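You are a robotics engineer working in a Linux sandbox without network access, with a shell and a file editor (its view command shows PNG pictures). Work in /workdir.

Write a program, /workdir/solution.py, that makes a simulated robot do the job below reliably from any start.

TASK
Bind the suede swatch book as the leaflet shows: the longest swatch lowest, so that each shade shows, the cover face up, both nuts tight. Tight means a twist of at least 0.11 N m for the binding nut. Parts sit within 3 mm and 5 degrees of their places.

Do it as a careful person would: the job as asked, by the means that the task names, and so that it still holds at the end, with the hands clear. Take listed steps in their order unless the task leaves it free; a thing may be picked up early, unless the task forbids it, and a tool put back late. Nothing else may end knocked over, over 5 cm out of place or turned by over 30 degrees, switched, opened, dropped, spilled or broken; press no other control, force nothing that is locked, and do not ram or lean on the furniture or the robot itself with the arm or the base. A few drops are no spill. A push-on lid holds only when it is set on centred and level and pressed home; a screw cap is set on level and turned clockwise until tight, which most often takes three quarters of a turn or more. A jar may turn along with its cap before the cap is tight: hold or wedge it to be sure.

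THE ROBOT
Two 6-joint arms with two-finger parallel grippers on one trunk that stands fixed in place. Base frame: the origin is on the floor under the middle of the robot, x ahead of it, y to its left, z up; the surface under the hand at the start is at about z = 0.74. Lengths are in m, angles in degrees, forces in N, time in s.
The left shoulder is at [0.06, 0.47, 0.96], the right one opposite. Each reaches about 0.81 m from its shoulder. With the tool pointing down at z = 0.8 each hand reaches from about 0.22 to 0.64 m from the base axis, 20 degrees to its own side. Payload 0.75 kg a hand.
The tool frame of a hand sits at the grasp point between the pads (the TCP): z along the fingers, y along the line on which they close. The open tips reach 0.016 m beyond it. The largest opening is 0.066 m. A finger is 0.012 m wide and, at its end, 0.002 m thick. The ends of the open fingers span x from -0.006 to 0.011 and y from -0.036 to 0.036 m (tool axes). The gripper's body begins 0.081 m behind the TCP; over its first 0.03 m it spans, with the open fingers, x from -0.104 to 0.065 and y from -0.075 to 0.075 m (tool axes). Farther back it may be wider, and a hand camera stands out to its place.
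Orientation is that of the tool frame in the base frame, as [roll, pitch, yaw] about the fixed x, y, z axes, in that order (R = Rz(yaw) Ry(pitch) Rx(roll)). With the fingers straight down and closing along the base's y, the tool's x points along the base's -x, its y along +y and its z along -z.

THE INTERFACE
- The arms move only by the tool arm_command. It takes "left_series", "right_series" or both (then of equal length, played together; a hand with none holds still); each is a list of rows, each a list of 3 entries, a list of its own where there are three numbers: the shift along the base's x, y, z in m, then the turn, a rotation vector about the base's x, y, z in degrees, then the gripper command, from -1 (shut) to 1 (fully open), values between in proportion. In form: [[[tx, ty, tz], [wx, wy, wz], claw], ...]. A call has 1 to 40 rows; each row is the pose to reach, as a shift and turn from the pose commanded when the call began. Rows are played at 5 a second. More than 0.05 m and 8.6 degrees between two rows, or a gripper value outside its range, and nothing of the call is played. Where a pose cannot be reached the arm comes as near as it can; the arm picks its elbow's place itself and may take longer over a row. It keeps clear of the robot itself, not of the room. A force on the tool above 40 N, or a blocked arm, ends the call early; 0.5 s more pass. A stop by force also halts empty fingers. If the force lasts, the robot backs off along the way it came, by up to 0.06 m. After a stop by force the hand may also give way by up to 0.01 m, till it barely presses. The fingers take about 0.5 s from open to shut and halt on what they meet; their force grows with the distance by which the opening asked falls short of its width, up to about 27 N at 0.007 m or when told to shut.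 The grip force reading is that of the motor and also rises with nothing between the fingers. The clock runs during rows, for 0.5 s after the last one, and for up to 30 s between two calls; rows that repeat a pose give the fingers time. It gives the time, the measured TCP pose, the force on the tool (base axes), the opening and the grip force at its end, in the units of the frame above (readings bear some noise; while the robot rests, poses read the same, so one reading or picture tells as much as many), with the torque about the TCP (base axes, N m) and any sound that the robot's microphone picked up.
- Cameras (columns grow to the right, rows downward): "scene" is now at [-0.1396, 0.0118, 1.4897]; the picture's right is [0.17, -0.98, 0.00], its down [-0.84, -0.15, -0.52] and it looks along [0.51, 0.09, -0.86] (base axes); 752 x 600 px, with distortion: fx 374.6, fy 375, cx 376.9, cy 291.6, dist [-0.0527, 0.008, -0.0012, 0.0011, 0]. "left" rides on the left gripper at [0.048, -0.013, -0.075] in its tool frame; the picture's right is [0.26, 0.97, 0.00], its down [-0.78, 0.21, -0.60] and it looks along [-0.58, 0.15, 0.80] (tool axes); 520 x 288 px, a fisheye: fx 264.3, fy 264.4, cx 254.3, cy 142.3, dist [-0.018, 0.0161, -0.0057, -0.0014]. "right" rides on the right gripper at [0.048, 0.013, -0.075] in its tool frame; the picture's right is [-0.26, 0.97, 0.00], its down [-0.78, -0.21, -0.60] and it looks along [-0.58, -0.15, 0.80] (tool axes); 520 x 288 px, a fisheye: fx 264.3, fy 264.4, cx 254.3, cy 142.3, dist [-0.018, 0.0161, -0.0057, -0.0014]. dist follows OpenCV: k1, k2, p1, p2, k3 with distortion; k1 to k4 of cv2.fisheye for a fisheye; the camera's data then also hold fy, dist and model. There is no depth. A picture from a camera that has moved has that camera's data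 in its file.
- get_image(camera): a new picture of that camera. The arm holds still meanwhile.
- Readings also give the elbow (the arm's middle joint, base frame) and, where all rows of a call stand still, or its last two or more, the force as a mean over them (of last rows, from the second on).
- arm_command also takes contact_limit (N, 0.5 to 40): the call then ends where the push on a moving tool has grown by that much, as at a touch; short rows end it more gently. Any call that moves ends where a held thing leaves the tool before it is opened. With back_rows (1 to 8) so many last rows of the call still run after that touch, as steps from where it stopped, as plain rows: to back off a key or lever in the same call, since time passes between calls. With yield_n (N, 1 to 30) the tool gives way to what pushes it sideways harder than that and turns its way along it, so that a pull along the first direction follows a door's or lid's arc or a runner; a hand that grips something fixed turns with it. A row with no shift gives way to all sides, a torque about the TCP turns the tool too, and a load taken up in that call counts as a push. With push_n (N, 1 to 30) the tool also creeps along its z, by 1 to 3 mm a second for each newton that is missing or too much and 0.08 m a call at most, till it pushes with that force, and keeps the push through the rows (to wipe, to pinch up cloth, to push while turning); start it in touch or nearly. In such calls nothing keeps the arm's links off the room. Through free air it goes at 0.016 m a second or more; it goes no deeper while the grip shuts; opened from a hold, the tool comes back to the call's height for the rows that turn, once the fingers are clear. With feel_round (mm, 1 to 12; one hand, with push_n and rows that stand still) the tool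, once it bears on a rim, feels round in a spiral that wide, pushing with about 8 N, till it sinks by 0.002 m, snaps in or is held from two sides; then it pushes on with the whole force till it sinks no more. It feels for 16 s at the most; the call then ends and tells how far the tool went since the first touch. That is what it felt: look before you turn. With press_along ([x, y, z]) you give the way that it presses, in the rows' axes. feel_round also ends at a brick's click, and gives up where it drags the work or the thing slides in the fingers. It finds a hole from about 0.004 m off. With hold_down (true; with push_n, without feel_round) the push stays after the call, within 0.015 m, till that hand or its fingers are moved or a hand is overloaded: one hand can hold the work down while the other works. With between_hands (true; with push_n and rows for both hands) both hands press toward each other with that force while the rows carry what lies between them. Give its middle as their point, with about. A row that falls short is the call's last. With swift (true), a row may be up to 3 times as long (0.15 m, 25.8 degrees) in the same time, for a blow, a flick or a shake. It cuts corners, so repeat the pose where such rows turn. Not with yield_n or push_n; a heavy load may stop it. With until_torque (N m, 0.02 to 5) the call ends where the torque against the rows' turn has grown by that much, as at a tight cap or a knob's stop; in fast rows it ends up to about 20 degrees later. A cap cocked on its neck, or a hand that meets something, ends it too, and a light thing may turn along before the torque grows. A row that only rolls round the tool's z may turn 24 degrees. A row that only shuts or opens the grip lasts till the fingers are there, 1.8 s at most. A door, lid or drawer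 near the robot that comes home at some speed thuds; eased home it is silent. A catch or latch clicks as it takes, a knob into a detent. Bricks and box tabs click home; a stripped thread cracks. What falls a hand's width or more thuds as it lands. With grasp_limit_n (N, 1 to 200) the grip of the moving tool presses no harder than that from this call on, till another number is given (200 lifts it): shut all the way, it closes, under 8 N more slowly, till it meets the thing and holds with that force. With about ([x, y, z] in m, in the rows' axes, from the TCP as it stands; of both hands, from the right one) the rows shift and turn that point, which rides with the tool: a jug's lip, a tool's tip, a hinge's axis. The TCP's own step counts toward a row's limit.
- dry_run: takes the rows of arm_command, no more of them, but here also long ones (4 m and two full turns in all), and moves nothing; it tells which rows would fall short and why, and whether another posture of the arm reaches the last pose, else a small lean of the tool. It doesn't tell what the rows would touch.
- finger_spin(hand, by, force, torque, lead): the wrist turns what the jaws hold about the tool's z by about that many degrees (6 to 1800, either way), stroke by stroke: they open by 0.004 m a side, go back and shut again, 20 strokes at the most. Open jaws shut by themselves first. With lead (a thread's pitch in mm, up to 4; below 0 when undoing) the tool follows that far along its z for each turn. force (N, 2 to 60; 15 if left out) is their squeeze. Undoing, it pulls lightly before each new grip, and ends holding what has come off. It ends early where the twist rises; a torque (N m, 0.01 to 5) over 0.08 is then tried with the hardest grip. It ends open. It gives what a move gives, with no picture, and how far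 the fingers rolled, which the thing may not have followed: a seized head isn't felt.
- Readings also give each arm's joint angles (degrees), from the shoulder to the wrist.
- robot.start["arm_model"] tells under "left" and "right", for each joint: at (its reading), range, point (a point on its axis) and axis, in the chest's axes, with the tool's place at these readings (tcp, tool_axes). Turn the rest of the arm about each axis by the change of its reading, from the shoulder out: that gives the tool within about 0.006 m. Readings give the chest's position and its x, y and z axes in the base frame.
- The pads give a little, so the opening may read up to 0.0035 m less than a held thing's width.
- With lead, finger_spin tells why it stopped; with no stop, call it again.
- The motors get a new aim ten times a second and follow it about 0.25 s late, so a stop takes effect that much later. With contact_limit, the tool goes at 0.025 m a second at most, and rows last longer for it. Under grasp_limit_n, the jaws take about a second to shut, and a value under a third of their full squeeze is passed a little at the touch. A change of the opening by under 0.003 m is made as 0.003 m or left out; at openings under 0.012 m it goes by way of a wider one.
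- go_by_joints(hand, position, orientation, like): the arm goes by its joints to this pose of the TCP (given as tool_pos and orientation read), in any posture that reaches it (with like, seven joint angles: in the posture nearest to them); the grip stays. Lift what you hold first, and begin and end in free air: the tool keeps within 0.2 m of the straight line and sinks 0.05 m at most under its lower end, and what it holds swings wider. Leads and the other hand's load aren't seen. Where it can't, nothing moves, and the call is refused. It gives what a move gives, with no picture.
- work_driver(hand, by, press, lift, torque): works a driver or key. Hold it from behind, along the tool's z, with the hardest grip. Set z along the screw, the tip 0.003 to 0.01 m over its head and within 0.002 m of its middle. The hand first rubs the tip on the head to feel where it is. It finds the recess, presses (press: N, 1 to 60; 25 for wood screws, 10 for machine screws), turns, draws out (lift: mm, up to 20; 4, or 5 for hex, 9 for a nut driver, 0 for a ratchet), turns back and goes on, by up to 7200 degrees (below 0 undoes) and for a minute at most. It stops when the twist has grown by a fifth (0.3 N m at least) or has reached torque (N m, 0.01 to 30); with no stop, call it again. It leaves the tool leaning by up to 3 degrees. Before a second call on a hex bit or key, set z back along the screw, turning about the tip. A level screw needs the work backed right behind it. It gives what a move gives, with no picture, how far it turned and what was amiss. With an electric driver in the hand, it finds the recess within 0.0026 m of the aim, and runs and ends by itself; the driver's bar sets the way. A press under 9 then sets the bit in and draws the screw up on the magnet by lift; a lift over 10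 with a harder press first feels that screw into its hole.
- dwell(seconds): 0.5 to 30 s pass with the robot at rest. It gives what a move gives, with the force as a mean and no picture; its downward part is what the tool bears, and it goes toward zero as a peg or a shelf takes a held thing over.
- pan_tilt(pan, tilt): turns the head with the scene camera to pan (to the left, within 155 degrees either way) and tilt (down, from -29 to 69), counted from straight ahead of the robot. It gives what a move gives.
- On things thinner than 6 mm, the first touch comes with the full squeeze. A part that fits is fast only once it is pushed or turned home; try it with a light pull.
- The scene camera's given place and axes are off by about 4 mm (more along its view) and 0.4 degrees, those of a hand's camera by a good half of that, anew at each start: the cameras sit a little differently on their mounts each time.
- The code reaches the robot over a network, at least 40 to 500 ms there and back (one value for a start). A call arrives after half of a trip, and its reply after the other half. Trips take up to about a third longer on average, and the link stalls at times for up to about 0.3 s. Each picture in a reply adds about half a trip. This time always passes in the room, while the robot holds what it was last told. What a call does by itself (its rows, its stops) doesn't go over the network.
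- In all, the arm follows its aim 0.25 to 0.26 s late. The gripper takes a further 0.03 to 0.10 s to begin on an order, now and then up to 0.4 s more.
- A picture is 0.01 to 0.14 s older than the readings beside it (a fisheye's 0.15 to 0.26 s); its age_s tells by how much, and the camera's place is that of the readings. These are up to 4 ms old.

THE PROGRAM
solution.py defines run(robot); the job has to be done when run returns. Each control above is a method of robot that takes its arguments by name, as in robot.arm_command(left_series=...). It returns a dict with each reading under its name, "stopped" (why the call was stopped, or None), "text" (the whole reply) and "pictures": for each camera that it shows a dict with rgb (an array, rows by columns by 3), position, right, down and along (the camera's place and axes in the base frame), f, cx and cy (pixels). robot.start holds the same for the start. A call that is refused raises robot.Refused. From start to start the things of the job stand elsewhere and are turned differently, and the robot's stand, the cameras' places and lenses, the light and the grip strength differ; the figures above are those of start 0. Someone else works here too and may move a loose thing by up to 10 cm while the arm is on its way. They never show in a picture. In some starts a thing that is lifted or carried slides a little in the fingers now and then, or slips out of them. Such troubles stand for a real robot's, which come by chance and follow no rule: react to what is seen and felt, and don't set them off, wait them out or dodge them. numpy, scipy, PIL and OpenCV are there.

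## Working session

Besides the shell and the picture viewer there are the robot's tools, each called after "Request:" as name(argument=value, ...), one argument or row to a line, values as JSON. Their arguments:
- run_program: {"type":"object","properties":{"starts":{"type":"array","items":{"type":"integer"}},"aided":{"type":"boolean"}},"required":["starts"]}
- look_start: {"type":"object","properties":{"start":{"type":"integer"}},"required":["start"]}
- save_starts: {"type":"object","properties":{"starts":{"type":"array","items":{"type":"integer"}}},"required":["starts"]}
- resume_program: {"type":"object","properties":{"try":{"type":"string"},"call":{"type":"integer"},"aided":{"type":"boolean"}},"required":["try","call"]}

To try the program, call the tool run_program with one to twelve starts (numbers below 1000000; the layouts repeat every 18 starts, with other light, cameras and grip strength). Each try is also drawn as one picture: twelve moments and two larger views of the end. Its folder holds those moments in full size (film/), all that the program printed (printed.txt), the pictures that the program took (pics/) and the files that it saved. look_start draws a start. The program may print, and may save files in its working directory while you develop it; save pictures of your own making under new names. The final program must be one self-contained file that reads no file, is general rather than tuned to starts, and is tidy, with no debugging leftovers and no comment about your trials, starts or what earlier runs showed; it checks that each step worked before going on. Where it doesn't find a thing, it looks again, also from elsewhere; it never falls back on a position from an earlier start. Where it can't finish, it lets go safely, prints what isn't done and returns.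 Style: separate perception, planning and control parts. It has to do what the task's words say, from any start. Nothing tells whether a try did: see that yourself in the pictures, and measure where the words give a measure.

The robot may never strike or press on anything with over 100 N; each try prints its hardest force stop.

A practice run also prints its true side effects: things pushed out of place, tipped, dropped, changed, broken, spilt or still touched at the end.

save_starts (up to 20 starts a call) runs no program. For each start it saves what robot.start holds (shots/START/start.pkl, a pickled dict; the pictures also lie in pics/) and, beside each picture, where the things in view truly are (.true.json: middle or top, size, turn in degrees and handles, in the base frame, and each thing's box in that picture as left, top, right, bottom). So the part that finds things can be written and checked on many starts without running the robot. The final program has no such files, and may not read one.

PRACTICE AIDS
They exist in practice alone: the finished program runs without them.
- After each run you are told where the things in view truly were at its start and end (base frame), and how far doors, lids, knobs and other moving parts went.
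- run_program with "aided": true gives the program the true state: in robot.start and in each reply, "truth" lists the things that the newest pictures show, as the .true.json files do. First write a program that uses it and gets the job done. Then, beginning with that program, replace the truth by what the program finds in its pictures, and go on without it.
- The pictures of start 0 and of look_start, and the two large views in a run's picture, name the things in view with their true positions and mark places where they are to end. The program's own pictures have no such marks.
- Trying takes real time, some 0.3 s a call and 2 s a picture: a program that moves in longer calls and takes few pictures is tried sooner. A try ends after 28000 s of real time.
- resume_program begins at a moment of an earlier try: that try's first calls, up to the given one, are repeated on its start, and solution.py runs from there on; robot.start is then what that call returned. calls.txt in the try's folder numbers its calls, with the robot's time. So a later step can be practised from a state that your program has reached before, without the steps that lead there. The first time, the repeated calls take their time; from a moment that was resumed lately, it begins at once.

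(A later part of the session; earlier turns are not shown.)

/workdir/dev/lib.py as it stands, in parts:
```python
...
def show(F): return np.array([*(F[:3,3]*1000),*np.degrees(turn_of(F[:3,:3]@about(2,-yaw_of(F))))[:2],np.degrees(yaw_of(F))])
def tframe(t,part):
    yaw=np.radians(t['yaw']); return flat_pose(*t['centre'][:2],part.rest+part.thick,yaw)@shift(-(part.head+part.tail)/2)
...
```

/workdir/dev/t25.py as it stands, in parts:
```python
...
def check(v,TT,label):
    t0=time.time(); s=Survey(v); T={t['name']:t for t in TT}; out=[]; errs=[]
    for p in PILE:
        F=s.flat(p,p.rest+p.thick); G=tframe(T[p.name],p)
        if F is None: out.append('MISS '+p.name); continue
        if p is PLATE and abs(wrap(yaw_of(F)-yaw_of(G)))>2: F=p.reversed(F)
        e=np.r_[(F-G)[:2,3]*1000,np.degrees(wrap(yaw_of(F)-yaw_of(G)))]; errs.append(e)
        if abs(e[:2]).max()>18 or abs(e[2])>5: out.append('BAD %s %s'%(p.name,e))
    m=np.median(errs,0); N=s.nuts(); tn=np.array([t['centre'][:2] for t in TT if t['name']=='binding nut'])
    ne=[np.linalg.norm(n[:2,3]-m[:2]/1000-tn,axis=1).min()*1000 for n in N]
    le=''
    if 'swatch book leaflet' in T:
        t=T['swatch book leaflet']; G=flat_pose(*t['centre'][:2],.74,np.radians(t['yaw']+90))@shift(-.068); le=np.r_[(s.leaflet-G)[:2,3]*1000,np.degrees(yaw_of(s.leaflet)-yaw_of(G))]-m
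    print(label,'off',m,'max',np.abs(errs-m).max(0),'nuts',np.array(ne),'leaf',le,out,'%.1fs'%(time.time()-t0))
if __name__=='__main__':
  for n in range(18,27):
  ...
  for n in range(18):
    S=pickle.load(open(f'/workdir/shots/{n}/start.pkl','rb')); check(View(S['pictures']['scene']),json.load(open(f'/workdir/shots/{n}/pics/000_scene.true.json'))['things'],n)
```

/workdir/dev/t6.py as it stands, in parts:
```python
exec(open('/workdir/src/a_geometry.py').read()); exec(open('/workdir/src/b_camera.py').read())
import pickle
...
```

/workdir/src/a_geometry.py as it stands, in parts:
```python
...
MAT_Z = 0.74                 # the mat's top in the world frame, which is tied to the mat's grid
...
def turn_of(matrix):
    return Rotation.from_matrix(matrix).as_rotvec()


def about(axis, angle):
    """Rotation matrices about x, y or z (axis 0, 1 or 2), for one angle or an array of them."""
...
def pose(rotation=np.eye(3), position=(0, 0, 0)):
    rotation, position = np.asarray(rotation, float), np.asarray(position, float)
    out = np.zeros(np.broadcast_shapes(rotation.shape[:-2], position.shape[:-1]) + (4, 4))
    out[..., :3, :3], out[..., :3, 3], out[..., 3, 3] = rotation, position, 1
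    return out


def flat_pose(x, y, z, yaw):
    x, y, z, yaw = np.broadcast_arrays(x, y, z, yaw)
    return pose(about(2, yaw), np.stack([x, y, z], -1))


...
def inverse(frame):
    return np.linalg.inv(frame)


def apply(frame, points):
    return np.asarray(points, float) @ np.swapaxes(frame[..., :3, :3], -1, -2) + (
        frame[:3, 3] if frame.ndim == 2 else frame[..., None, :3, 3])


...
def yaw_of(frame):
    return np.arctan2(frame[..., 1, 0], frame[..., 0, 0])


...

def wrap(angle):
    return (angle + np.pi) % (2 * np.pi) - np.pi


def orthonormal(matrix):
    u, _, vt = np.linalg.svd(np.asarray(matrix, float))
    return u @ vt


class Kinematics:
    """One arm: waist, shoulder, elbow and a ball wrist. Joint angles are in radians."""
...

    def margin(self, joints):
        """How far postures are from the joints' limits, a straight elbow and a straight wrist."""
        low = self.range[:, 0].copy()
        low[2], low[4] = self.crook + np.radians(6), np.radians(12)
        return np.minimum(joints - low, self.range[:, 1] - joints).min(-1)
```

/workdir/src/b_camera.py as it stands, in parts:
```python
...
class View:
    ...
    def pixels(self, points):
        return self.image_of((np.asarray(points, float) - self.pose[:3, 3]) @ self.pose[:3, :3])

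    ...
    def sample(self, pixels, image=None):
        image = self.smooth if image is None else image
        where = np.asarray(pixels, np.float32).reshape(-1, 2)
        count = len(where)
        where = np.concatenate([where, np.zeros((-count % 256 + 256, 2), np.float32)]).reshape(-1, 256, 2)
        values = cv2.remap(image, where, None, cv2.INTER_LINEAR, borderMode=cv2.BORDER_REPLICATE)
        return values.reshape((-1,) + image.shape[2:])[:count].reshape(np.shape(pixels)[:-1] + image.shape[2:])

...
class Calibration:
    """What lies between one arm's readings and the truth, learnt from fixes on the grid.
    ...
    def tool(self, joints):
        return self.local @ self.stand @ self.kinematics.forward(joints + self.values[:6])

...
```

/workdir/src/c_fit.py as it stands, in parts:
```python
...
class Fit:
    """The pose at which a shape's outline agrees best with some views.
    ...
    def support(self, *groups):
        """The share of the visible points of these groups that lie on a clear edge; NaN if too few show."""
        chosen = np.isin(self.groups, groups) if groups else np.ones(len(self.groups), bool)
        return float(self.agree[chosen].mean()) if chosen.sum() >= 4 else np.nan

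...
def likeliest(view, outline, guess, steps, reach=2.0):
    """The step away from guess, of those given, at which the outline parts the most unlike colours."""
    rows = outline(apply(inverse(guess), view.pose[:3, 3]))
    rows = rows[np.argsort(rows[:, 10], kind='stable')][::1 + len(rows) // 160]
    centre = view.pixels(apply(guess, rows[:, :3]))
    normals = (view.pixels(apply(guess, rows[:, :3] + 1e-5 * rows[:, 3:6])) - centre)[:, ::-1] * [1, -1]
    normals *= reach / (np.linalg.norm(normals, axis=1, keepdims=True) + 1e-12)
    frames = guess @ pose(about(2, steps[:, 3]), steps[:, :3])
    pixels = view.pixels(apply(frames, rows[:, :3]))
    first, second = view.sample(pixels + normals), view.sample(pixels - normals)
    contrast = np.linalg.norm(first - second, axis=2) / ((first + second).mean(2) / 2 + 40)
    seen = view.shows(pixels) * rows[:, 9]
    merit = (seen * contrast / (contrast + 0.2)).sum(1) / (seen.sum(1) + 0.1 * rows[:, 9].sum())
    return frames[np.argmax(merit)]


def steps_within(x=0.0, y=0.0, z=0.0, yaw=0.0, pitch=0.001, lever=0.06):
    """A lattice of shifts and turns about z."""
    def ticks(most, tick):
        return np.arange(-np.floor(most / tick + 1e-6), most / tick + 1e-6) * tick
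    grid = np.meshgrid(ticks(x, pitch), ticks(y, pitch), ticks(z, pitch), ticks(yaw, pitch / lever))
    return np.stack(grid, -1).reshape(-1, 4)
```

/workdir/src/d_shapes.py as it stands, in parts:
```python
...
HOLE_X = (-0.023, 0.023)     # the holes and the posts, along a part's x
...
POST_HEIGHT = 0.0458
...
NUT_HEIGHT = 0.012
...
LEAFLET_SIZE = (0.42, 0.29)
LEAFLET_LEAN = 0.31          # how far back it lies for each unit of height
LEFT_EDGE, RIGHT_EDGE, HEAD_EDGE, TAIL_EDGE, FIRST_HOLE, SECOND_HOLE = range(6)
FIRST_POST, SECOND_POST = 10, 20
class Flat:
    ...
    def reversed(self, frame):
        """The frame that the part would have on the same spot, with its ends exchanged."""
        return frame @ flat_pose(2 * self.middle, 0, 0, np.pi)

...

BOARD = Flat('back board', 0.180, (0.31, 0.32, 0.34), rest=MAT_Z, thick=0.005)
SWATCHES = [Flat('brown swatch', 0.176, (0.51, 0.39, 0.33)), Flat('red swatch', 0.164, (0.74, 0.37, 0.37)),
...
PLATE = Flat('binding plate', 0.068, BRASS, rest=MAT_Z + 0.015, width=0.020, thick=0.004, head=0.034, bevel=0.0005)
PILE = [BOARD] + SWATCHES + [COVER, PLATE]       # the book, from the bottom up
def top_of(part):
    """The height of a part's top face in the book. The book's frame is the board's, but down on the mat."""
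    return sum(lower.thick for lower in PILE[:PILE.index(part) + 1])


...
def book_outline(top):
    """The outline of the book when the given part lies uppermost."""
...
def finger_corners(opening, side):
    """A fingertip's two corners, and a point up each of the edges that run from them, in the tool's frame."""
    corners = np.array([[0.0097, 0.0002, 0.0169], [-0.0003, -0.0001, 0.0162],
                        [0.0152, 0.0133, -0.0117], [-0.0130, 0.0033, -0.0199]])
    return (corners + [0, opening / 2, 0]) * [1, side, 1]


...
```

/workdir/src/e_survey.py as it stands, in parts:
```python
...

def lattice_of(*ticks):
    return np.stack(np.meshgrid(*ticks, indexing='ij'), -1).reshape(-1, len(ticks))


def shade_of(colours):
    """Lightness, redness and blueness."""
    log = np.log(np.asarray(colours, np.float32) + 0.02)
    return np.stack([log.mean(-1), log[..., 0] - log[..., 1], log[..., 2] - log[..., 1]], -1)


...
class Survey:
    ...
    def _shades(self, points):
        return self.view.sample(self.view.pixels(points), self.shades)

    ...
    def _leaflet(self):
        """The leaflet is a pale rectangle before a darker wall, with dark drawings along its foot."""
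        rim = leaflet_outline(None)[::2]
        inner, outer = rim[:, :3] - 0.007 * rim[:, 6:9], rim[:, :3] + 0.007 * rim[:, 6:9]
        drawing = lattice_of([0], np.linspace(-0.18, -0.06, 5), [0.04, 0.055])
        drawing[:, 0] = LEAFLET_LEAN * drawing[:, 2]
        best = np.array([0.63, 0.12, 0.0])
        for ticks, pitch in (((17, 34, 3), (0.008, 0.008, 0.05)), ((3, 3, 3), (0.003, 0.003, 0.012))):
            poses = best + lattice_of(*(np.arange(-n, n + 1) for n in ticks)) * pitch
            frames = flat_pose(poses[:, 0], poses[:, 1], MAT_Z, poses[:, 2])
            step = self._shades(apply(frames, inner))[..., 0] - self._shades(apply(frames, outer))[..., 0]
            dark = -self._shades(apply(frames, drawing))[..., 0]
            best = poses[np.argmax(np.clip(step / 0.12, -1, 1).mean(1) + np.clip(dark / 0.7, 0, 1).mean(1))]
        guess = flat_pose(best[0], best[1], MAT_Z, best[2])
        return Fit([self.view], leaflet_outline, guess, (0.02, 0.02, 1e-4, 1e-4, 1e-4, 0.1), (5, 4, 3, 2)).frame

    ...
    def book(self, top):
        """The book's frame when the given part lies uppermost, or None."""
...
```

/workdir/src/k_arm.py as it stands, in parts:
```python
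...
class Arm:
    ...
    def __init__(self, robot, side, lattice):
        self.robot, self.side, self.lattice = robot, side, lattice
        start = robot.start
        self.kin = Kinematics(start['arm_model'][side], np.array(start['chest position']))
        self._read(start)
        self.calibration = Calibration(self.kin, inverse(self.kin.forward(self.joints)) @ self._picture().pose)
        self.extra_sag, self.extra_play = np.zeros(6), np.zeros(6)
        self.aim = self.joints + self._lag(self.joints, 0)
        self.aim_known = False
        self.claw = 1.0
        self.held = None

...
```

```bash
cd /workdir && python - <<'E'
s=open('src/e_survey.py').read()
s=s.replace('''        inner, outer = rim[:, :3] - 0.007 * rim[:, 6:9], rim[:, :3] + 0.007 * rim[:, 6:9]
''','''        sides = [rim[:, :3] + off * rim[:, 6:9] for off in (-0.008, 0.008)]
        paper = cv2.morphologyEx(self.shades[..., 0], cv2.MORPH_CLOSE, np.ones((9, 9), np.uint8))
''')
s=s.replace('''            step = self._shades(apply(frames, inner))[..., 0] - self._shades(apply(frames, outer))[..., 0]
''','''            inner, outer = (self.view.sample(self.view.pixels(apply(frames, side)), paper) for side in sides)
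''').replace("np.clip(step / 0.12, -1, 1).mean(1) + np.clip(dark / 0.7, 0, 1).mean(1))]","np.tanh((inner - outer) / 0.15).mean(1) + 0.3 * np.clip(dark / 0.7, 0, 1).mean(1))]")
s=s.replace("((17, 34, 3), (0.008, 0.008, 0.05))","((17, 34, 4), (0.008, 0.008, 0.04))")
open('src/e_survey.py','w').write(s)
E
cd dev; python t25.py | sed 's/off.*leaf/leaf/' | cut -c1-60 | paste - - -
```

```text
18 leaf [ 8.65 -2.06 -0.51] [] 0.7s	19 leaf [ 3.13 -1.07 -0.28] [] 0.7s	20 leaf [ 2.10  0.15 -0.18] [] 0.6s
21 leaf [ 6.71 -1.98 -0.69] [] 0.6s	22 leaf [ 9.46 -8.57  2.85] [] 0.6s	23 leaf [ 1.66  1.56 -1.18] [] 0.6s
24 leaf [ 3.97  0.04 -0.28] [] 0.7s	25 leaf [ 5.73  0.83 -0.18] [] 0.7s	26 leaf [-0.40  1.10 -0.57] [] 0.7s
0 leaf [ 1.88  1.50 -0.69] [] 0.9s	1 leaf [ 0.89  0.31  0.06] [] 0.8s	2 leaf [  7.97 -50.99   2.22] ['BAD grey swatch [  25.21  -4
3 leaf [11.85 -3.73 -0.93] [] 0.7s	4 leaf [ 2.10  0.43  0.62] [] 0.7s	5 leaf  [] 0.8s
6 leaf [11.22 -4.70 -0.08] [] 0.8s	7 leaf [  4.66 -81.33  -0.49] [] 0.7s	8 leaf [  6.15 -54.37   0.05] [] 0.7s
9 leaf [ 1.73 -6.10  3.10] [] 0.7s	10 leaf [  2.43 -69.17   0.82] [] 0.7s	11 leaf [  5.15  15.78   0.61] ['BAD grey swatch [  1.85 -55
12 leaf [ -8.18 -92.43   3.75] [] 0.7s	13 leaf [ 4.13 -6.07  2.14] ['BAD beige swatch [-7.17 57.47 	14 leaf [  14.33 -171.05   -0.11] [] 0.7s
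15 leaf [ 4.44  0.55  0.35] [] 0.7s	16 leaf [-2.42 -4.43  2.22] [] 0.6s	17 leaf [-1.58  2.48  0.24] [] 0.7s
```

```bash
cd /workdir && python - <<'E'
s=open('src/e_survey.py').read()
a=s.index("def lattice_of"); b=s.index("def shade_of")
lat=s[a:b]; s=s[:a]+s[b:]
open('src/e_survey.py','w').write(s)
s=open('src/a_geometry.py').read()
s=s.replace("def orthonormal",lat+"def orthonormal")
s=s.replace('''def wrap(angle)''','''def levelled(frame, z):
    return flat_pose(frame[0, 3], frame[1, 3], z, yaw_of(frame))


def wrap(angle)''')
s=s.replace('''    def margin(self''','''    def stretch(self, joints):
        """The wrist's distance from the shoulder."""
        return np.sqrt(self.upper ** 2 + self.fore ** 2 + 2 * self.upper * self.fore * np.cos(joints[..., 2] - self.crook))

    def margin(self''')
open('src/a_geometry.py','w').write(s)
s=open('src/c_fit.py').read()
s=s.replace("    frames = guess @ pose(about(2, steps[:, 3]), steps[:, :3])\n","    frames = guess @ steps\n")
a=s.index("def steps_within")
s=s[:a]+'''def steps_within(x=0.0, y=0.0, z=0.0, yaw=0.0, nod=0.0, pitch=0.001, lever=0.06):
    """A lattice of frames: shifts, turns about z and nods about y."""
    def ticks(most, tick):
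        return np.arange(-np.floor(most / tick + 1e-6), most / tick + 1e-6) * tick
    steps = lattice_of(*(ticks(most, pitch) for most in (x, y, z)), ticks(yaw, pitch / lever), ticks(nod, 2 * pitch / lever))
    return pose(about(2, steps[:, 3]) @ about(1, steps[:, 4]), steps[:, :3])
'''
open('src/c_fit.py','w').write(s)
E
cat > src/f_locate.py <<'E'


# ======================================================================================
# Perception: exact poses from a hand's camera
# ======================================================================================

LYING = (0.01, 0.01, 0.0005, 0.004, 0.004, 0.1)      # how far a fit may move a thing that lies level
ANY_WAY = (0.004, 0.003, 0.004, 0.06, 0.12, 0.06)    # and one that may be tilted


def supported(fit, *demands):
    """Whether each demand (a least support, then groups) is met; most of the outline has to show."""
    supports = np.array([fit.support(*groups) - least for least, *groups in demands])
    return bool(np.isnan(supports).sum() <= len(demands) // 3 and not (supports < 0).any())


def shows_flat(fit):
    return supported(fit, (0.45, LEFT_EDGE), (0.45, RIGHT_EDGE), (0.3, FIRST_HOLE, SECOND_HOLE))


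def find_flat(view, part, guess, reach):
    """A loose flat part within reach of guess, or None."""
    if reach:
        middle = shift(part.middle)
        steps = steps_within(reach, reach, yaw=0.1, pitch=max(0.0015, reach / 12))
        guess = likeliest(view, part.outline, guess, middle @ steps @ inverse(middle), 2.5)
    for spread in (LYING, ANY_WAY):
        fit = Fit([view], part.outline, guess, spread, (7, 5, 4, 3, 2, 2))
        if shows_flat(fit):
            return fit.frame
    return None


def find_held(view, part, guess):
    """The flat part between the fingers, which may have slid or nodded there; or None."""
    view = copy.copy(view)
    view.hidden = view.fingers
    fit = Fit([view], part.outline, guess, ANY_WAY)
    if not (shows_flat(fit) and fit.support(FIRST_HOLE, SECOND_HOLE) > 0.6):
        guess = likeliest(view, part.outline, guess, steps_within(0.015, 0, 0.003, nod=0.35))
        fit = max(fit, Fit([view], part.outline, guess, ANY_WAY), key=lambda one: np.nan_to_num(one.support()))
    return fit.frame if shows_flat(fit) else None


def find_book(view, top, guess, reach):
    """The book's frame when the given part lies uppermost, or None."""
    outline = book_outline(top)
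    if reach:
        guess = likeliest(view, outline, guess, steps_within(reach, reach, yaw=0.12, pitch=max(0.001, reach / 12)), 2.5)
    fit = Fit([view], outline, guess, (0.01, 0.01, 0.0003, 0.003, 0.003, 0.1), (6, 4, 3, 2, 2))
    posts = [(0.25, *range(group, group + 4)) for group in (FIRST_POST, SECOND_POST)]
    if not supported(fit, (0.4, LEFT_EDGE, RIGHT_EDGE), *posts):
        return None
    return levelled(fit.frame @ shift(z=POST_HEIGHT), MAT_Z)


def find_nut(view, guess, reach):
    """A nut that stands at the height of guess, or None."""
    if reach:
        guess = likeliest(view, nut_outline, guess, steps_within(reach, reach), 2.5)
    fit = Fit([view], nut_outline, guess, (0.004, 0.004, 0.0003, 0.003, 0.003, 1e-4))
    return fit.frame if supported(fit, (0.5, 0), (0.5, 0, 1), (0.2, 1)) else None
E
cat > src/h_plan.py <<'E'


# ======================================================================================
# Planning: what stands on the bench, and the room that a hand takes
# ======================================================================================

TIP = np.array([0.0047, 0, 0.0165])      # midway between the fingertips, in the tool's frame
CARRY_Z = MAT_Z + POST_HEIGHT + 0.03     # fingertips and loads travel at least this high
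SPARE = 0.016                            # the jaws open this much wider than what they take


class Block:
    """A box between two corners in a frame; lean shears it along x as it rises."""

    def __init__(self, frame, low, high, lean=0.0):
        self.frame, self.low, self.high, self.lean = frame, np.array(low), np.array(high), lean

    def clearance(self, points):
        local = apply(inverse(self.frame), points)
        local[..., 0] -= self.lean * local[..., 2]
        return np.maximum(self.low - local, local - self.high).max(-1)

    def footprint(self):
        return apply(self.frame, lattice_of(*zip(self.low[:2], self.high[:2]), [0]))[:, :2]


def flat_block(part, frame):
    return Block(frame, (part.head, -part.width / 2, -part.thick), (part.tail, part.width / 2, 0))


def flat_points(part):
    return lattice_of(np.linspace(part.head, part.tail, 13), np.linspace(-0.5, 0.5, 3) * part.width, [-part.thick])


def stand_under(part, frame):
    """The base and the two rails on which a part is laid out."""
    middle = levelled(frame @ shift(part.middle), MAT_Z)
    length, width, rail, gauge = (0.17, 0.04, 0.0055, 0.0135) if part is PLATE else (0.09, 0.075, 0.01, 0.028)
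    return [Block(middle, (-length / 2, -width / 2, 0), (length / 2, width / 2, 0.006))] + [
        Block(middle, (x - rail / 2, -width / 2, 0), (x + rail / 2, width / 2, part.rest - MAT_Z)) for x in (-gauge, gauge)]


def finger_points(opening):
    rows = []
    for side in (-1, 1):
        near, far, outer, back = finger_corners(opening, side)
        edges = np.vstack([np.linspace(near, far, 3), np.linspace(near, outer, 6), np.linspace(far, back, 6)])
        rows += [edges, edges + [0, side * 0.002, 0]]
    return np.vstack(rows)


BODY = np.vstack([lattice_of(np.linspace(-0.035, 0.035, 4), np.linspace(-0.075, 0.075, 8), [-0.075]),
                  lattice_of([-0.035, 0.035], [-0.075, 0.075], [-0.13]),
                  lattice_of(np.linspace(-0.11, -0.05, 4), [-0.025, 0, 0.025], [-0.081]),
                  lattice_of([-0.11, 0.065], [-0.025, 0.025], [-0.135, -0.072]),
                  lattice_of([-0.04, 0.04], [-0.04, 0.04], [-0.2])])


class Bench:
    """Where things are believed to be, in the world frame."""

    def __init__(self):
        self.leaflet = self.book = None
        self.top = BOARD
        self.loose = {}          # the frames of the flat parts that aren't in the book or in a hand
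        self.nuts = []           # those of the nuts on the mat
        self.stands = {}         # the blocks on which each flat part was laid out

    def shift(self, offset):
        self.leaflet, self.book = offset @ self.leaflet, offset @ self.book
        self.loose = {part: offset @ frame for part, frame in self.loose.items()}
        self.nuts = [offset @ nut for nut in self.nuts]
        for blocks in self.stands.values():
            for block in blocks:
                block.frame = offset @ block.frame

    def tall_blocks(self):
        wide, high = LEAFLET_SIZE
        return [Block(self.leaflet, (-0.005, -wide / 2, 0), (0.14, wide / 2, high), LEAFLET_LEAN),
                Block(self.leaflet, (0.135, -1, 0), (1, 1, 1))]

    def book_blocks(self):
        pile = PILE[:PILE.index(self.top) + 1]
        posts = Block(self.book, (HOLE_X[0] - 0.006, -0.006, 0), (HOLE_X[1] + 0.006, 0.006, POST_HEIGHT + 0.004))
        return [posts] + [flat_block(part, self.book @ shift(z=top_of(part))) for part in pile]

    def blocks(self, without=None, book=True):
        """Everything that a hand must keep clear of, but for one flat part or nut."""
        blocks = self.tall_blocks() + [block for stand in self.stands.values() for block in stand]
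        blocks += [flat_block(part, frame) for part, frame in self.loose.items() if part is not without]
        blocks += [Block(nut, (-0.01, -0.01, 0), (0.01, 0.01, NUT_HEIGHT)) for nut in self.nuts if nut is not without]
        return blocks + (self.book_blocks() if book else [])

    def on_table(self, points):
        """Which points lie among the things that are known to stand on the table."""
        known = [block for stand in self.stands.values() for block in stand] + self.book_blocks()
        hull = cv2.convexHull(np.vstack([block.footprint() for block in known]).astype(np.float32))[:, 0]
        edges, spokes = np.roll(hull, -1, 0) - hull, points[..., None, :2] - hull
        inside = (edges[:, 0] * spokes[..., 1] - edges[:, 1] * spokes[..., 0]) / np.linalg.norm(edges, axis=1)
        return inside.min(-1) > -0.015


def clearance(blocks, points):
    """The least room between some blocks and each set of points."""
    low, high = points.reshape(-1, 3).min(0), points.reshape(-1, 3).max(0)
    room = np.full(points.shape[:-2], 0.05)
    for block in blocks:
        corners = block.footprint()
        if (corners.min(0) < high[:2] + 0.05).all() and (corners.max(0) > low[:2] - 0.05).all():
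            room = np.minimum(room, block.clearance(points).min(-1))
    return room


# ======================================================================================
# Planning: grasps, places and ways
# ======================================================================================

def over(value, easy, scale):
    return (np.maximum(value - easy, 0) / scale) ** 2


def hand_pose(x, y, z, yaw, lean=0.0, cant=0.0):
    """The tool's pose for fingertips at x, y, z, with the camera toward yaw and the hand leaning away from it."""
    x, y, z, yaw, lean, cant = np.broadcast_arrays(x, y, z, yaw, lean, cant)
    rotation = about(2, yaw) @ about(0, cant) @ about(1, -lean) @ np.diag([1.0, -1, -1])
    return pose(rotation, np.stack([x, y, z], -1)) @ shift(*-TIP)


def posture_cost(arm, tools):
    """A stretched arm moves coarsely; a straight wrist or a joint near its limit is no better."""
    joints = arm.calibration.joints(tools)
    stretch, margin = arm.kin.stretch(joints + arm.calibration.values[:6]), arm.kin.margin(joints)
    cost = over(stretch, 0.5, 0.045) + over(-joints[..., 4], -0.8, 0.25) + over(-margin, -0.25, 0.1)
    return np.where((stretch < 0.594) & (margin > 0.1) & (joints[..., 4] > 0.33), cost, np.inf)


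def crowding_cost(blocks, tools, opening):
    body = apply(tools, BODY)
    room = np.minimum(clearance(blocks, body), body[..., 2].min(-1) - MAT_Z)
    fingers = clearance(blocks, apply(tools, finger_points(opening)))
    return over(-room, -0.015, 0.006) + over(-fingers, -0.004, 0.0018)


def flat_grasps(part, on_mat, places=None):
    """Grasps across a flat part by its edges, in the part's frame, and how little each is liked."""
    if places is None:
        places = [0] if part is PLATE else np.arange(-0.024, min(part.tail - 0.015, 0.065), 0.004)
    cants = np.radians([0, -6, 6, -12, 12] if part is PLATE and not on_mat else [0])
    x, yaw, lean, cant = lattice_of(places, [0, np.pi], np.radians([-10, 0, 10, 20, 25, 30]), cants).T
    depth = -0.0004 - 0.005 * np.abs(np.sin(lean)) if on_mat else 0.0012 + np.abs(np.sin(cant)) * part.width / 2
    ahead = -x * np.cos(yaw)
    cost = (((lean - 0.38) / 0.4) ** 2 + (cant / 0.15) ** 2 + (x / 0.05) ** 2 + ((x - part.middle) / 0.09) ** 2
            + over(ahead, 0.015, 0.02))
    return hand_pose(x, 0, -part.thick - depth, yaw, lean, cant), cost


def best_transfer(bench, arms, part, frame, goal, book=True):
    """The cheapest (cost, arm, grasp) that takes a flat part from frame to goal; book says if it's in the way there."""
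    grasps, liking = flat_grasps(part, on_mat=frame[2, 3] - part.thick < MAT_Z + 0.006)
    opening, best = part.width + SPARE, (np.inf, None, None)
    here, there = bench.blocks(part, book=part is not BOARD), bench.blocks(part, book=book)
    for arm in arms:
        cost = liking + 0.5 * posture_cost(arm, frame @ grasps) + posture_cost(arm, goal @ grasps)
        able = np.isfinite(cost)
        if able.any():
            cost[able] += crowding_cost(here, frame @ grasps[able], opening) + crowding_cost(there, goal @ grasps[able], opening)
            best = min(best, (cost.min(), arm, grasps[np.argmin(cost)]), key=lambda option: option[0])
    return best


def seat_of(book, part):
    """Where a part is let go on the posts: a little above its place, for the fingertips reach below it."""
    return book @ shift(z=top_of(part) + 0.005)


def best_binding(bench, arms, part, frame):
    """The cheapest (cost, arm, grasp, frame) that takes a flat part to the posts; the plate fits either way round."""
    ends = [frame, part.reversed(frame)] if part is PLATE else [frame]
    options = [(*best_transfer(bench, arms, part, end, seat_of(bench.book, part), book=False), end) for end in ends]
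    return min(options, key=lambda option: option[0])


def upright_cost(arm, places):
    """The cost of a hand that points straight down at the given places, whichever way it's rolled."""
    outward = np.arctan2(*(places - arm.kin.shoulder)[..., 1::-1].T).T
    costs = [posture_cost(arm, pose(about(2, outward + yaw) @ np.diag([1.0, -1, -1]), places)) for yaw in (0, np.pi)]
    return np.minimum(*costs)


def free_frames(bench, part, without, book):
    """Frames in which a flat part could lie on the mat with room to spare."""
    x, y, yaw = lattice_of(np.arange(0.27, 0.56, 0.012), np.arange(-0.2, 0.4, 0.012), np.arange(24) * np.pi / 12).T
    frames = flat_pose(x, y, MAT_Z + part.thick, yaw)
    frames = frames[bench.on_table(apply(frames, part.corners())).all(1)]
    points = apply(frames, flat_points(part) + [0, 0, 0.002])
    room = clearance([Block(block.frame, block.low - [0, 0, 0.03], block.high + [0, 0, 0.03], block.lean)
                      for block in bench.blocks(without, book)], points)
    return frames[room > 0.012], room[room > 0.012]


def book_costs(bench, arms, books):
    """How awkward the rest of the job would be with the book in each of the given frames."""
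    total = np.zeros(len(books))
    for part, frame in bench.loose.items():
        grasps, liking = flat_grasps(part, False, [0] if part is PLATE else [-0.012, min(part.middle, 0.04)])
        cheapest = np.full(len(books), 14.0)
        for arm in arms:
            ends = [frame, part.reversed(frame)] if part is PLATE else [frame]
            taking = liking + 0.5 * np.min([posture_cost(arm, end @ grasps) for end in ends], 0)
            able = taking < 10
            if able.any():
                placing = posture_cost(arm, seat_of(books, part)[:, None] @ grasps[able])
                cheapest = np.minimum(cheapest, (taking[able] + placing).min(1))
        total += cheapest
    for x in HOLE_X:
        tips = (books @ shift(x, 0, POST_HEIGHT))[:, :3, 3]
        total += 3 * np.minimum(np.min([upright_cost(arm, tips) for arm in arms], 0), 30)
    return total


def better_place_for_board(bench, arms):
    """(arm, grasp, goal) for a move of the bare board that is worth its trouble, or None."""
    board = bench.book @ shift(z=BOARD.thick)
    frames, room = free_frames(bench, BOARD, None, book=False)
    books = frames @ shift(z=-BOARD.thick)
    moves = np.linalg.norm((books - bench.book)[:, :2, 3], axis=1) / 0.1 + np.abs(wrap(yaw_of(books) - yaw_of(board))) / 2
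    costs = book_costs(bench, arms, books) + moves + over(-room, -0.025, 0.01)
    staying = book_costs(bench, arms, bench.book[None])[0]
    for index in np.argsort(costs)[:12]:
        if costs[index] + 8 < staying:
            cost, arm, grasp = best_transfer(bench, arms, BOARD, board, frames[index], book=False)
            if cost < 8:
                return arm, grasp, frames[index]
    return None


def way_between(arm, start, end, winding, pull_in, rise, count=41):
    """Tool poses along which the wrist swings round the shoulder while the hand keeps its lean."""
    s = np.linspace(0, 1, count)
    bulge = np.sin(np.pi * s)
    headings = [np.arctan2(tool[1, 1], tool[0, 1]) for tool in (start, end)]
    leans = [about(2, -heading) @ tool[:3, :3] for heading, tool in zip(headings, (start, end))]
    sweep = wrap(headings[1] - headings[0]) + 2 * np.pi * winding
    easing = Rotation.from_rotvec(s[:, None] * turn_of(leans[1] @ leans[0].T)).as_matrix()
    rotations = about(2, headings[0] + s * sweep) @ easing @ leans[0]
    first, last = (complex(*(tool[:3, 3] - arm.kin.hand * tool[:3, 2] - arm.kin.shoulder)[:2]) for tool in (start, end))
    wrist = ((abs(first) + s * (abs(last) - abs(first)) - pull_in * bulge)
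             * np.exp(1j * (np.angle(first) + s * np.angle(last / first))))
    places = np.stack([wrist.real, wrist.imag, 0 * s], 1) + arm.kin.shoulder + arm.kin.hand * rotations[:, :, 2]
    places[:, 2] = start[2, 3] + s * (end[2, 3] - start[2, 3]) + rise * bulge
    return pose(rotations, places)


def best_way(bench, arm, end):
    """Joints along a way through free air to the given tool pose, or None."""
    points = np.vstack([BODY, finger_points(arm.width)])
    if arm.held and arm.held[0] in PILE:
        points = np.vstack([points, apply(arm.held[1], flat_points(arm.held[0]))])
    best, least = None, np.inf
    for winding, pull_in, rise in lattice_of([0, -1, 1], [0, 0.06, 0.13, -0.06], [0.01, 0.06, 0.14]):
        tools = way_between(arm, arm.tool, end, winding, pull_in, rise)
        joints = arm.calibration.joints(tools)
        if np.abs(np.diff(joints, axis=0)).max() > 0.6 or arm.kin.margin(joints[3:]).min() < 0.02:
            continue
        room = clearance(bench.tall_blocks() + bench.book_blocks()[:1], apply(tools, points))
        wanted = np.minimum(0.025, min(room[0], room[-1]) + 0.04 * np.sin(np.linspace(0, np.pi, len(room))))
        cost = over(wanted - room, 0, 0.004).max() + 8 * abs(pull_in) + 8 * rise + over(-joints[:, 4].min(), -0.5, 0.2)
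        if cost < least:
            best, least = joints, cost
    return best
E
cat > dev/t28.py <<'E'
from lib import *
import time
class FA:
    def __init__(s,S,side):
        s.side=side; s.kin=Kinematics(S['arm_model'][side],np.array(S['chest position'])); s.calibration=Calibration(s.kin,np.eye(4)); s.held=None; s.width=.06
def setup(n):
    S=pickle.load(open(f'/workdir/shots/{n}/start.pkl','rb')); TT=json.load(open(f'/workdir/shots/{n}/pics/000_scene.true.json'))['things']; T={t['name']:t for t in TT}
    arms=[FA(S,s) for s in ('left','right')]; b=Bench(); b.book=shift(z=-.005)@tframe(T['back board'],BOARD)
    t=T.get('swatch book leaflet',{'centre':[.672,.102],'yaw':-88}); b.leaflet=flat_pose(*t['centre'][:2],.74,np.radians(t['yaw']+90))@shift(-.068)
    b.loose={p:tframe(T[p.name],p) for p in PILE[1:]}; b.stands={p:stand_under(p,f) for p,f in b.loose.items()}
    b.nuts=[shift(*t['centre'][:2],.74) for t in TT if t['name']=='binding nut']
    return b,arms
def desc(g):
    tip=apply(g,TIP); return '%d/%s%d%s'%(round(tip[0]*1000),'h' if g[0,0]<0 else 't',round(np.degrees(np.arcsin(g[2,0]))),'c' if abs(g[2,1])>.01 else '')
def report(b,arms):
    out=[]; loose=dict(b.loose)
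    for p in PILE[1:]:
        c,a,g,f=best_binding(b,arms,p,b.loose[p]); out.append('%s%.0f:%s'%(a.side[0].upper(),c,desc(g)) if a else '---'); del b.loose[p]; b.top=p
    b.loose=loose; b.top=BOARD
    return ' '.join('%-13s'%o for o in out)+' nuts %s'%np.array([min(upright_cost(a,apply(b.book,[x,0,.046])) for a in arms) for x in HOLE_X])
if __name__=='__main__':
  for n in range(18):
    b,arms=setup(n); t0=time.time(); print('%2d'%n,report(b,arms),'%.1fs'%(time.time()-t0)); t0=time.time()
    m=better_place_for_board(b,arms)
    if m: old=show(b.book)[[0,1,5]]; b.book=m[2]@shift(z=-.005); print(' >',report(b,arms),old.round(),show(b.book)[[0,1,5]].round(),m[0].side,'%.1fs'%(time.time()-t0))
E
cd dev; python t28.py | sed 's/\.00//g; s/  */ /g'
```

```text
 0 --- L1:-8/h20 --- L1:-16/h20 L1:-20/h20 --- L1:4/h20 --- L2:0/h20 nuts [ 4.77 0.83] 0.2s
 > R2:4/h25 L0:-4/h20 L1:-4/t25 L0:24/t20 L0:16/h20 R1:20/h25 L0:8/t20 R2:16/h25 L2:0/t20 nuts [ 0.01 0.03] [ 440 55 144] [ 390 88 -135] left 2.3s
 1 R3:-16/t10 L1:-4/h30 R1:-12/t20 L1:20/h25 L1:16/h30 R10:8/t10 L1:12/h30 R1:0/t25 L5:0/h30 nuts [ 5.28 3.47] 0.3s
 > R1:8/t10 L0:0/t25 R0:32/t20 L0:24/t25 L1:20/t30 R2:12/h20 L0:8/t25 R0:4/t20 L4:0/t30 nuts [ 0.04 0.43] [ 433 11 76] [294 -8 0] right 1.9s
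 2 L3:-20/t25 L0:-4/h20 L1:-4/t20 L1:-20/h20 L0:16/h20 R4:28/h30 L0:4/h20 L1:4/t30 L0:0/h20 nuts [ 0 0] 0.4s
 3 R3:4/h30 L1:-4/h10 L2:-8/t20 L0:20/t10 L1:-16/h10 R7:16/h30 L0:4/t10 R2:16/h30 L2:0/t20 nuts [ 0 0.02] 0.3s
 4 L5:-12/t25 L1:36/t25 L1:24/t20 L0:24/t20 L1:24/t25 --- L0:16/t20 R2:0/t25 L3:0/t20 nuts [ 0 0] 0.3s
 > R2:4/h25 L0:-4/h20 L0:-4/t20 L0:24/t20 L0:16/h25 R1:16/h25 L0:4/h20 L1:0/t30 L2:0/t20 nuts [ 0 0] [ 331 100 100] [ 342 112 -135] left 2.1s
 5 R12:60/h30 L1:-4/h20 L5:-20/h-10 L0:-16/h20 L1:-20/h25 R12:64/h30 L0:4/h20 --- L2:0/h20 nuts [ 0 0] 0.2s
 > R1:4/h25 L0:0/t20 L1:-4/t25 L0:24/t20 L0:20/t25 R1:16/h25 L0:8/t20 R1:16/h20 L2:0/t20 nuts [ 0 0] [326 126 -57] [ 366 76 -135] left 2.2s
 6 R8:48/h30 L1:0/t25 L2:-16/t30 L1:24/t20 L1:16/h10 R9:64/t-10 L0:8/t20 --- L5:0/t30 nuts [ 0.36 0.51] 0.3s
 > R1:8/h10 L1:0/t25 R0:-4/t10 L0:-12/t20 L1:20/t30 R1:8/h20 L0:8/t25 R0:4/t20 L5:0/t30 nuts [ 0 0.04] [ 438 101 -128] [306 -32 -15] left 2.1s
 7 --- L1:0/h10 L5:-24/h-10 L1:-12/h10 L1:-20/h20 --- L0:4/h10 --- L1:0/h20 nuts [ 0 0] 0.2s
 > R1:4/h25 L0:0/t25 L1:-4/t25 L0:24/t20 L0:20/t30 R1:16/h25 L0:8/t20 R1:12/h25 L1:0/t20 nuts [ 0.01 0.05] [384 153 -50] [ 378 76 -135] left 2.3s
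 8 R3:36/h30 L0:-4/h25 R3:28/h30 L0:20/h20 L0:16/h25 R4:24/h30 L0:4/h25 R3:16/h30 L1:0/h20 nuts [ 1.07 0.41] 0.3s
 > R1:4/h30 L0:-4/h20 R2:24/h30 L0:-16/h20 L0:16/h10 R2:20/h30 L0:4/h20 R1:12/h30 L1:0/h20 nuts [ 0 0] [ 431 83 -159] [294 100 -75] left 2.2s
 9 --- L0:-4/h20 L2:-8/t30 L1:-16/h20 L0:-20/h25 --- L0:4/h20 --- L1:0/h20 nuts [ 0.06 0] 0.3s
 > R2:4/h25 L0:0/t25 L1:-4/t20 L0:24/t20 L0:16/h20 R1:16/h25 L0:8/t20 R3:16/h20 L1:0/t20 nuts [ 0.01 0.03] [366 220 -88] [ 390 88 -135] left 2.3s
10 L3:-16/t25 L0:-4/h20 L1:-4/t10 L0:-16/h20 L0:16/h20 --- L0:4/h20 L2:0/t30 L0:0/h20 nuts [ 0 0] 0.4s
 > L2:-16/t30 L0:-4/h20 L0:-4/t20 L0:24/t20 L0:16/h20 R3:20/h30 L0:4/h20 L1:0/t25 L0:0/t20 nuts [ 0 0] [394 176 -86] [ 390 124 -135] left 2.0s
11 L2:-16/t30 L0:-4/h20 L1:-4/t20 L0:24/t20 L0:16/h20 --- L0:4/h20 L1:0/t30 L0:0/t20 nuts [ 0 0] 0.3s
 > L2:-12/t30 L0:-4/h20 L0:-4/t20 L0:24/t20 L0:16/h20 R3:20/h25 L0:4/h20 L2:0/t30 L0:0/t20 nuts [ 0 0] [ 343 109 55] [ 378 112 -135] left 1.9s
12 --- L0:-4/h20 L4:32/t25 L0:20/h20 L0:16/h25 --- L0:4/h20 R7:0/t30 L1:0/h10 nuts [ 0.53 0.01] 0.3s
 > R1:4/h25 L0:0/t20 L1:-4/t25 L0:24/t20 L0:20/t25 R2:16/h25 L0:8/t20 R1:12/h25 L1:0/t10 nuts [ 0.01 0.05] [ 429 106 83] [ 378 76 -135] left 2.4s
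13 L2:-12/t25 L0:-4/h20 L1:-4/t10 L1:20/t10 L0:-20/h20 --- L0:4/h20 L1:0/t30 L5:0/h10c nuts [ 0 0] 0.4s
14 --- L2:32/t0 L5:-4/t10 L1:20/t0 L2:16/t0 --- L1:16/t0 --- L4:0/t-10c nuts [ 0.92 0] 0.2s
 > R2:4/h25 L0:-4/h20 L1:-4/t25 L0:24/t20 L0:16/h20 R2:24/h25 L0:8/t25 R1:16/h25 L1:0/t20 nuts [ 0.01 0.03] [ 401 79 132] [ 390 88 -135] left 2.4s
15 --- L0:-4/h20 L1:-4/t10 L0:-16/h20 L0:16/h20 --- L0:4/h20 L5:-8/t30 L4:0/t10c nuts [ 0 0] 0.2s
 > R3:36/h25 L0:-4/h20 L0:-4/t20 L0:24/t20 L0:16/h20 R2:20/h30 L0:4/h20 R4:16/h30 L4:0/t10c nuts [ 0 0] [328 109 -2] [ 378 124 -135] left 2.4s
16 L1:8/t30 L0:0/t20 L1:-4/t10 L0:24/t20 L0:20/t25 --- L0:8/t20 L0:0/t20 L0:0/t20 nuts [ 0 0.01] 0.4s
17 --- L0:-4/h20 R3:-4/t25 L0:20/h20 L0:16/h25 --- L0:4/h20 R3:0/t25 L3:0/h10c nuts [ 1.36 0.37] 0.3s
 > R2:4/h25 L0:0/t25 L1:-4/t20 L0:24/t20 L1:20/t30 R1:16/h25 L0:8/t20 R2:16/h25 L3:0/t10c nuts [ 0.09 0.15] [ 418 68 75] [ 390 76 -135] left 2.1s
```

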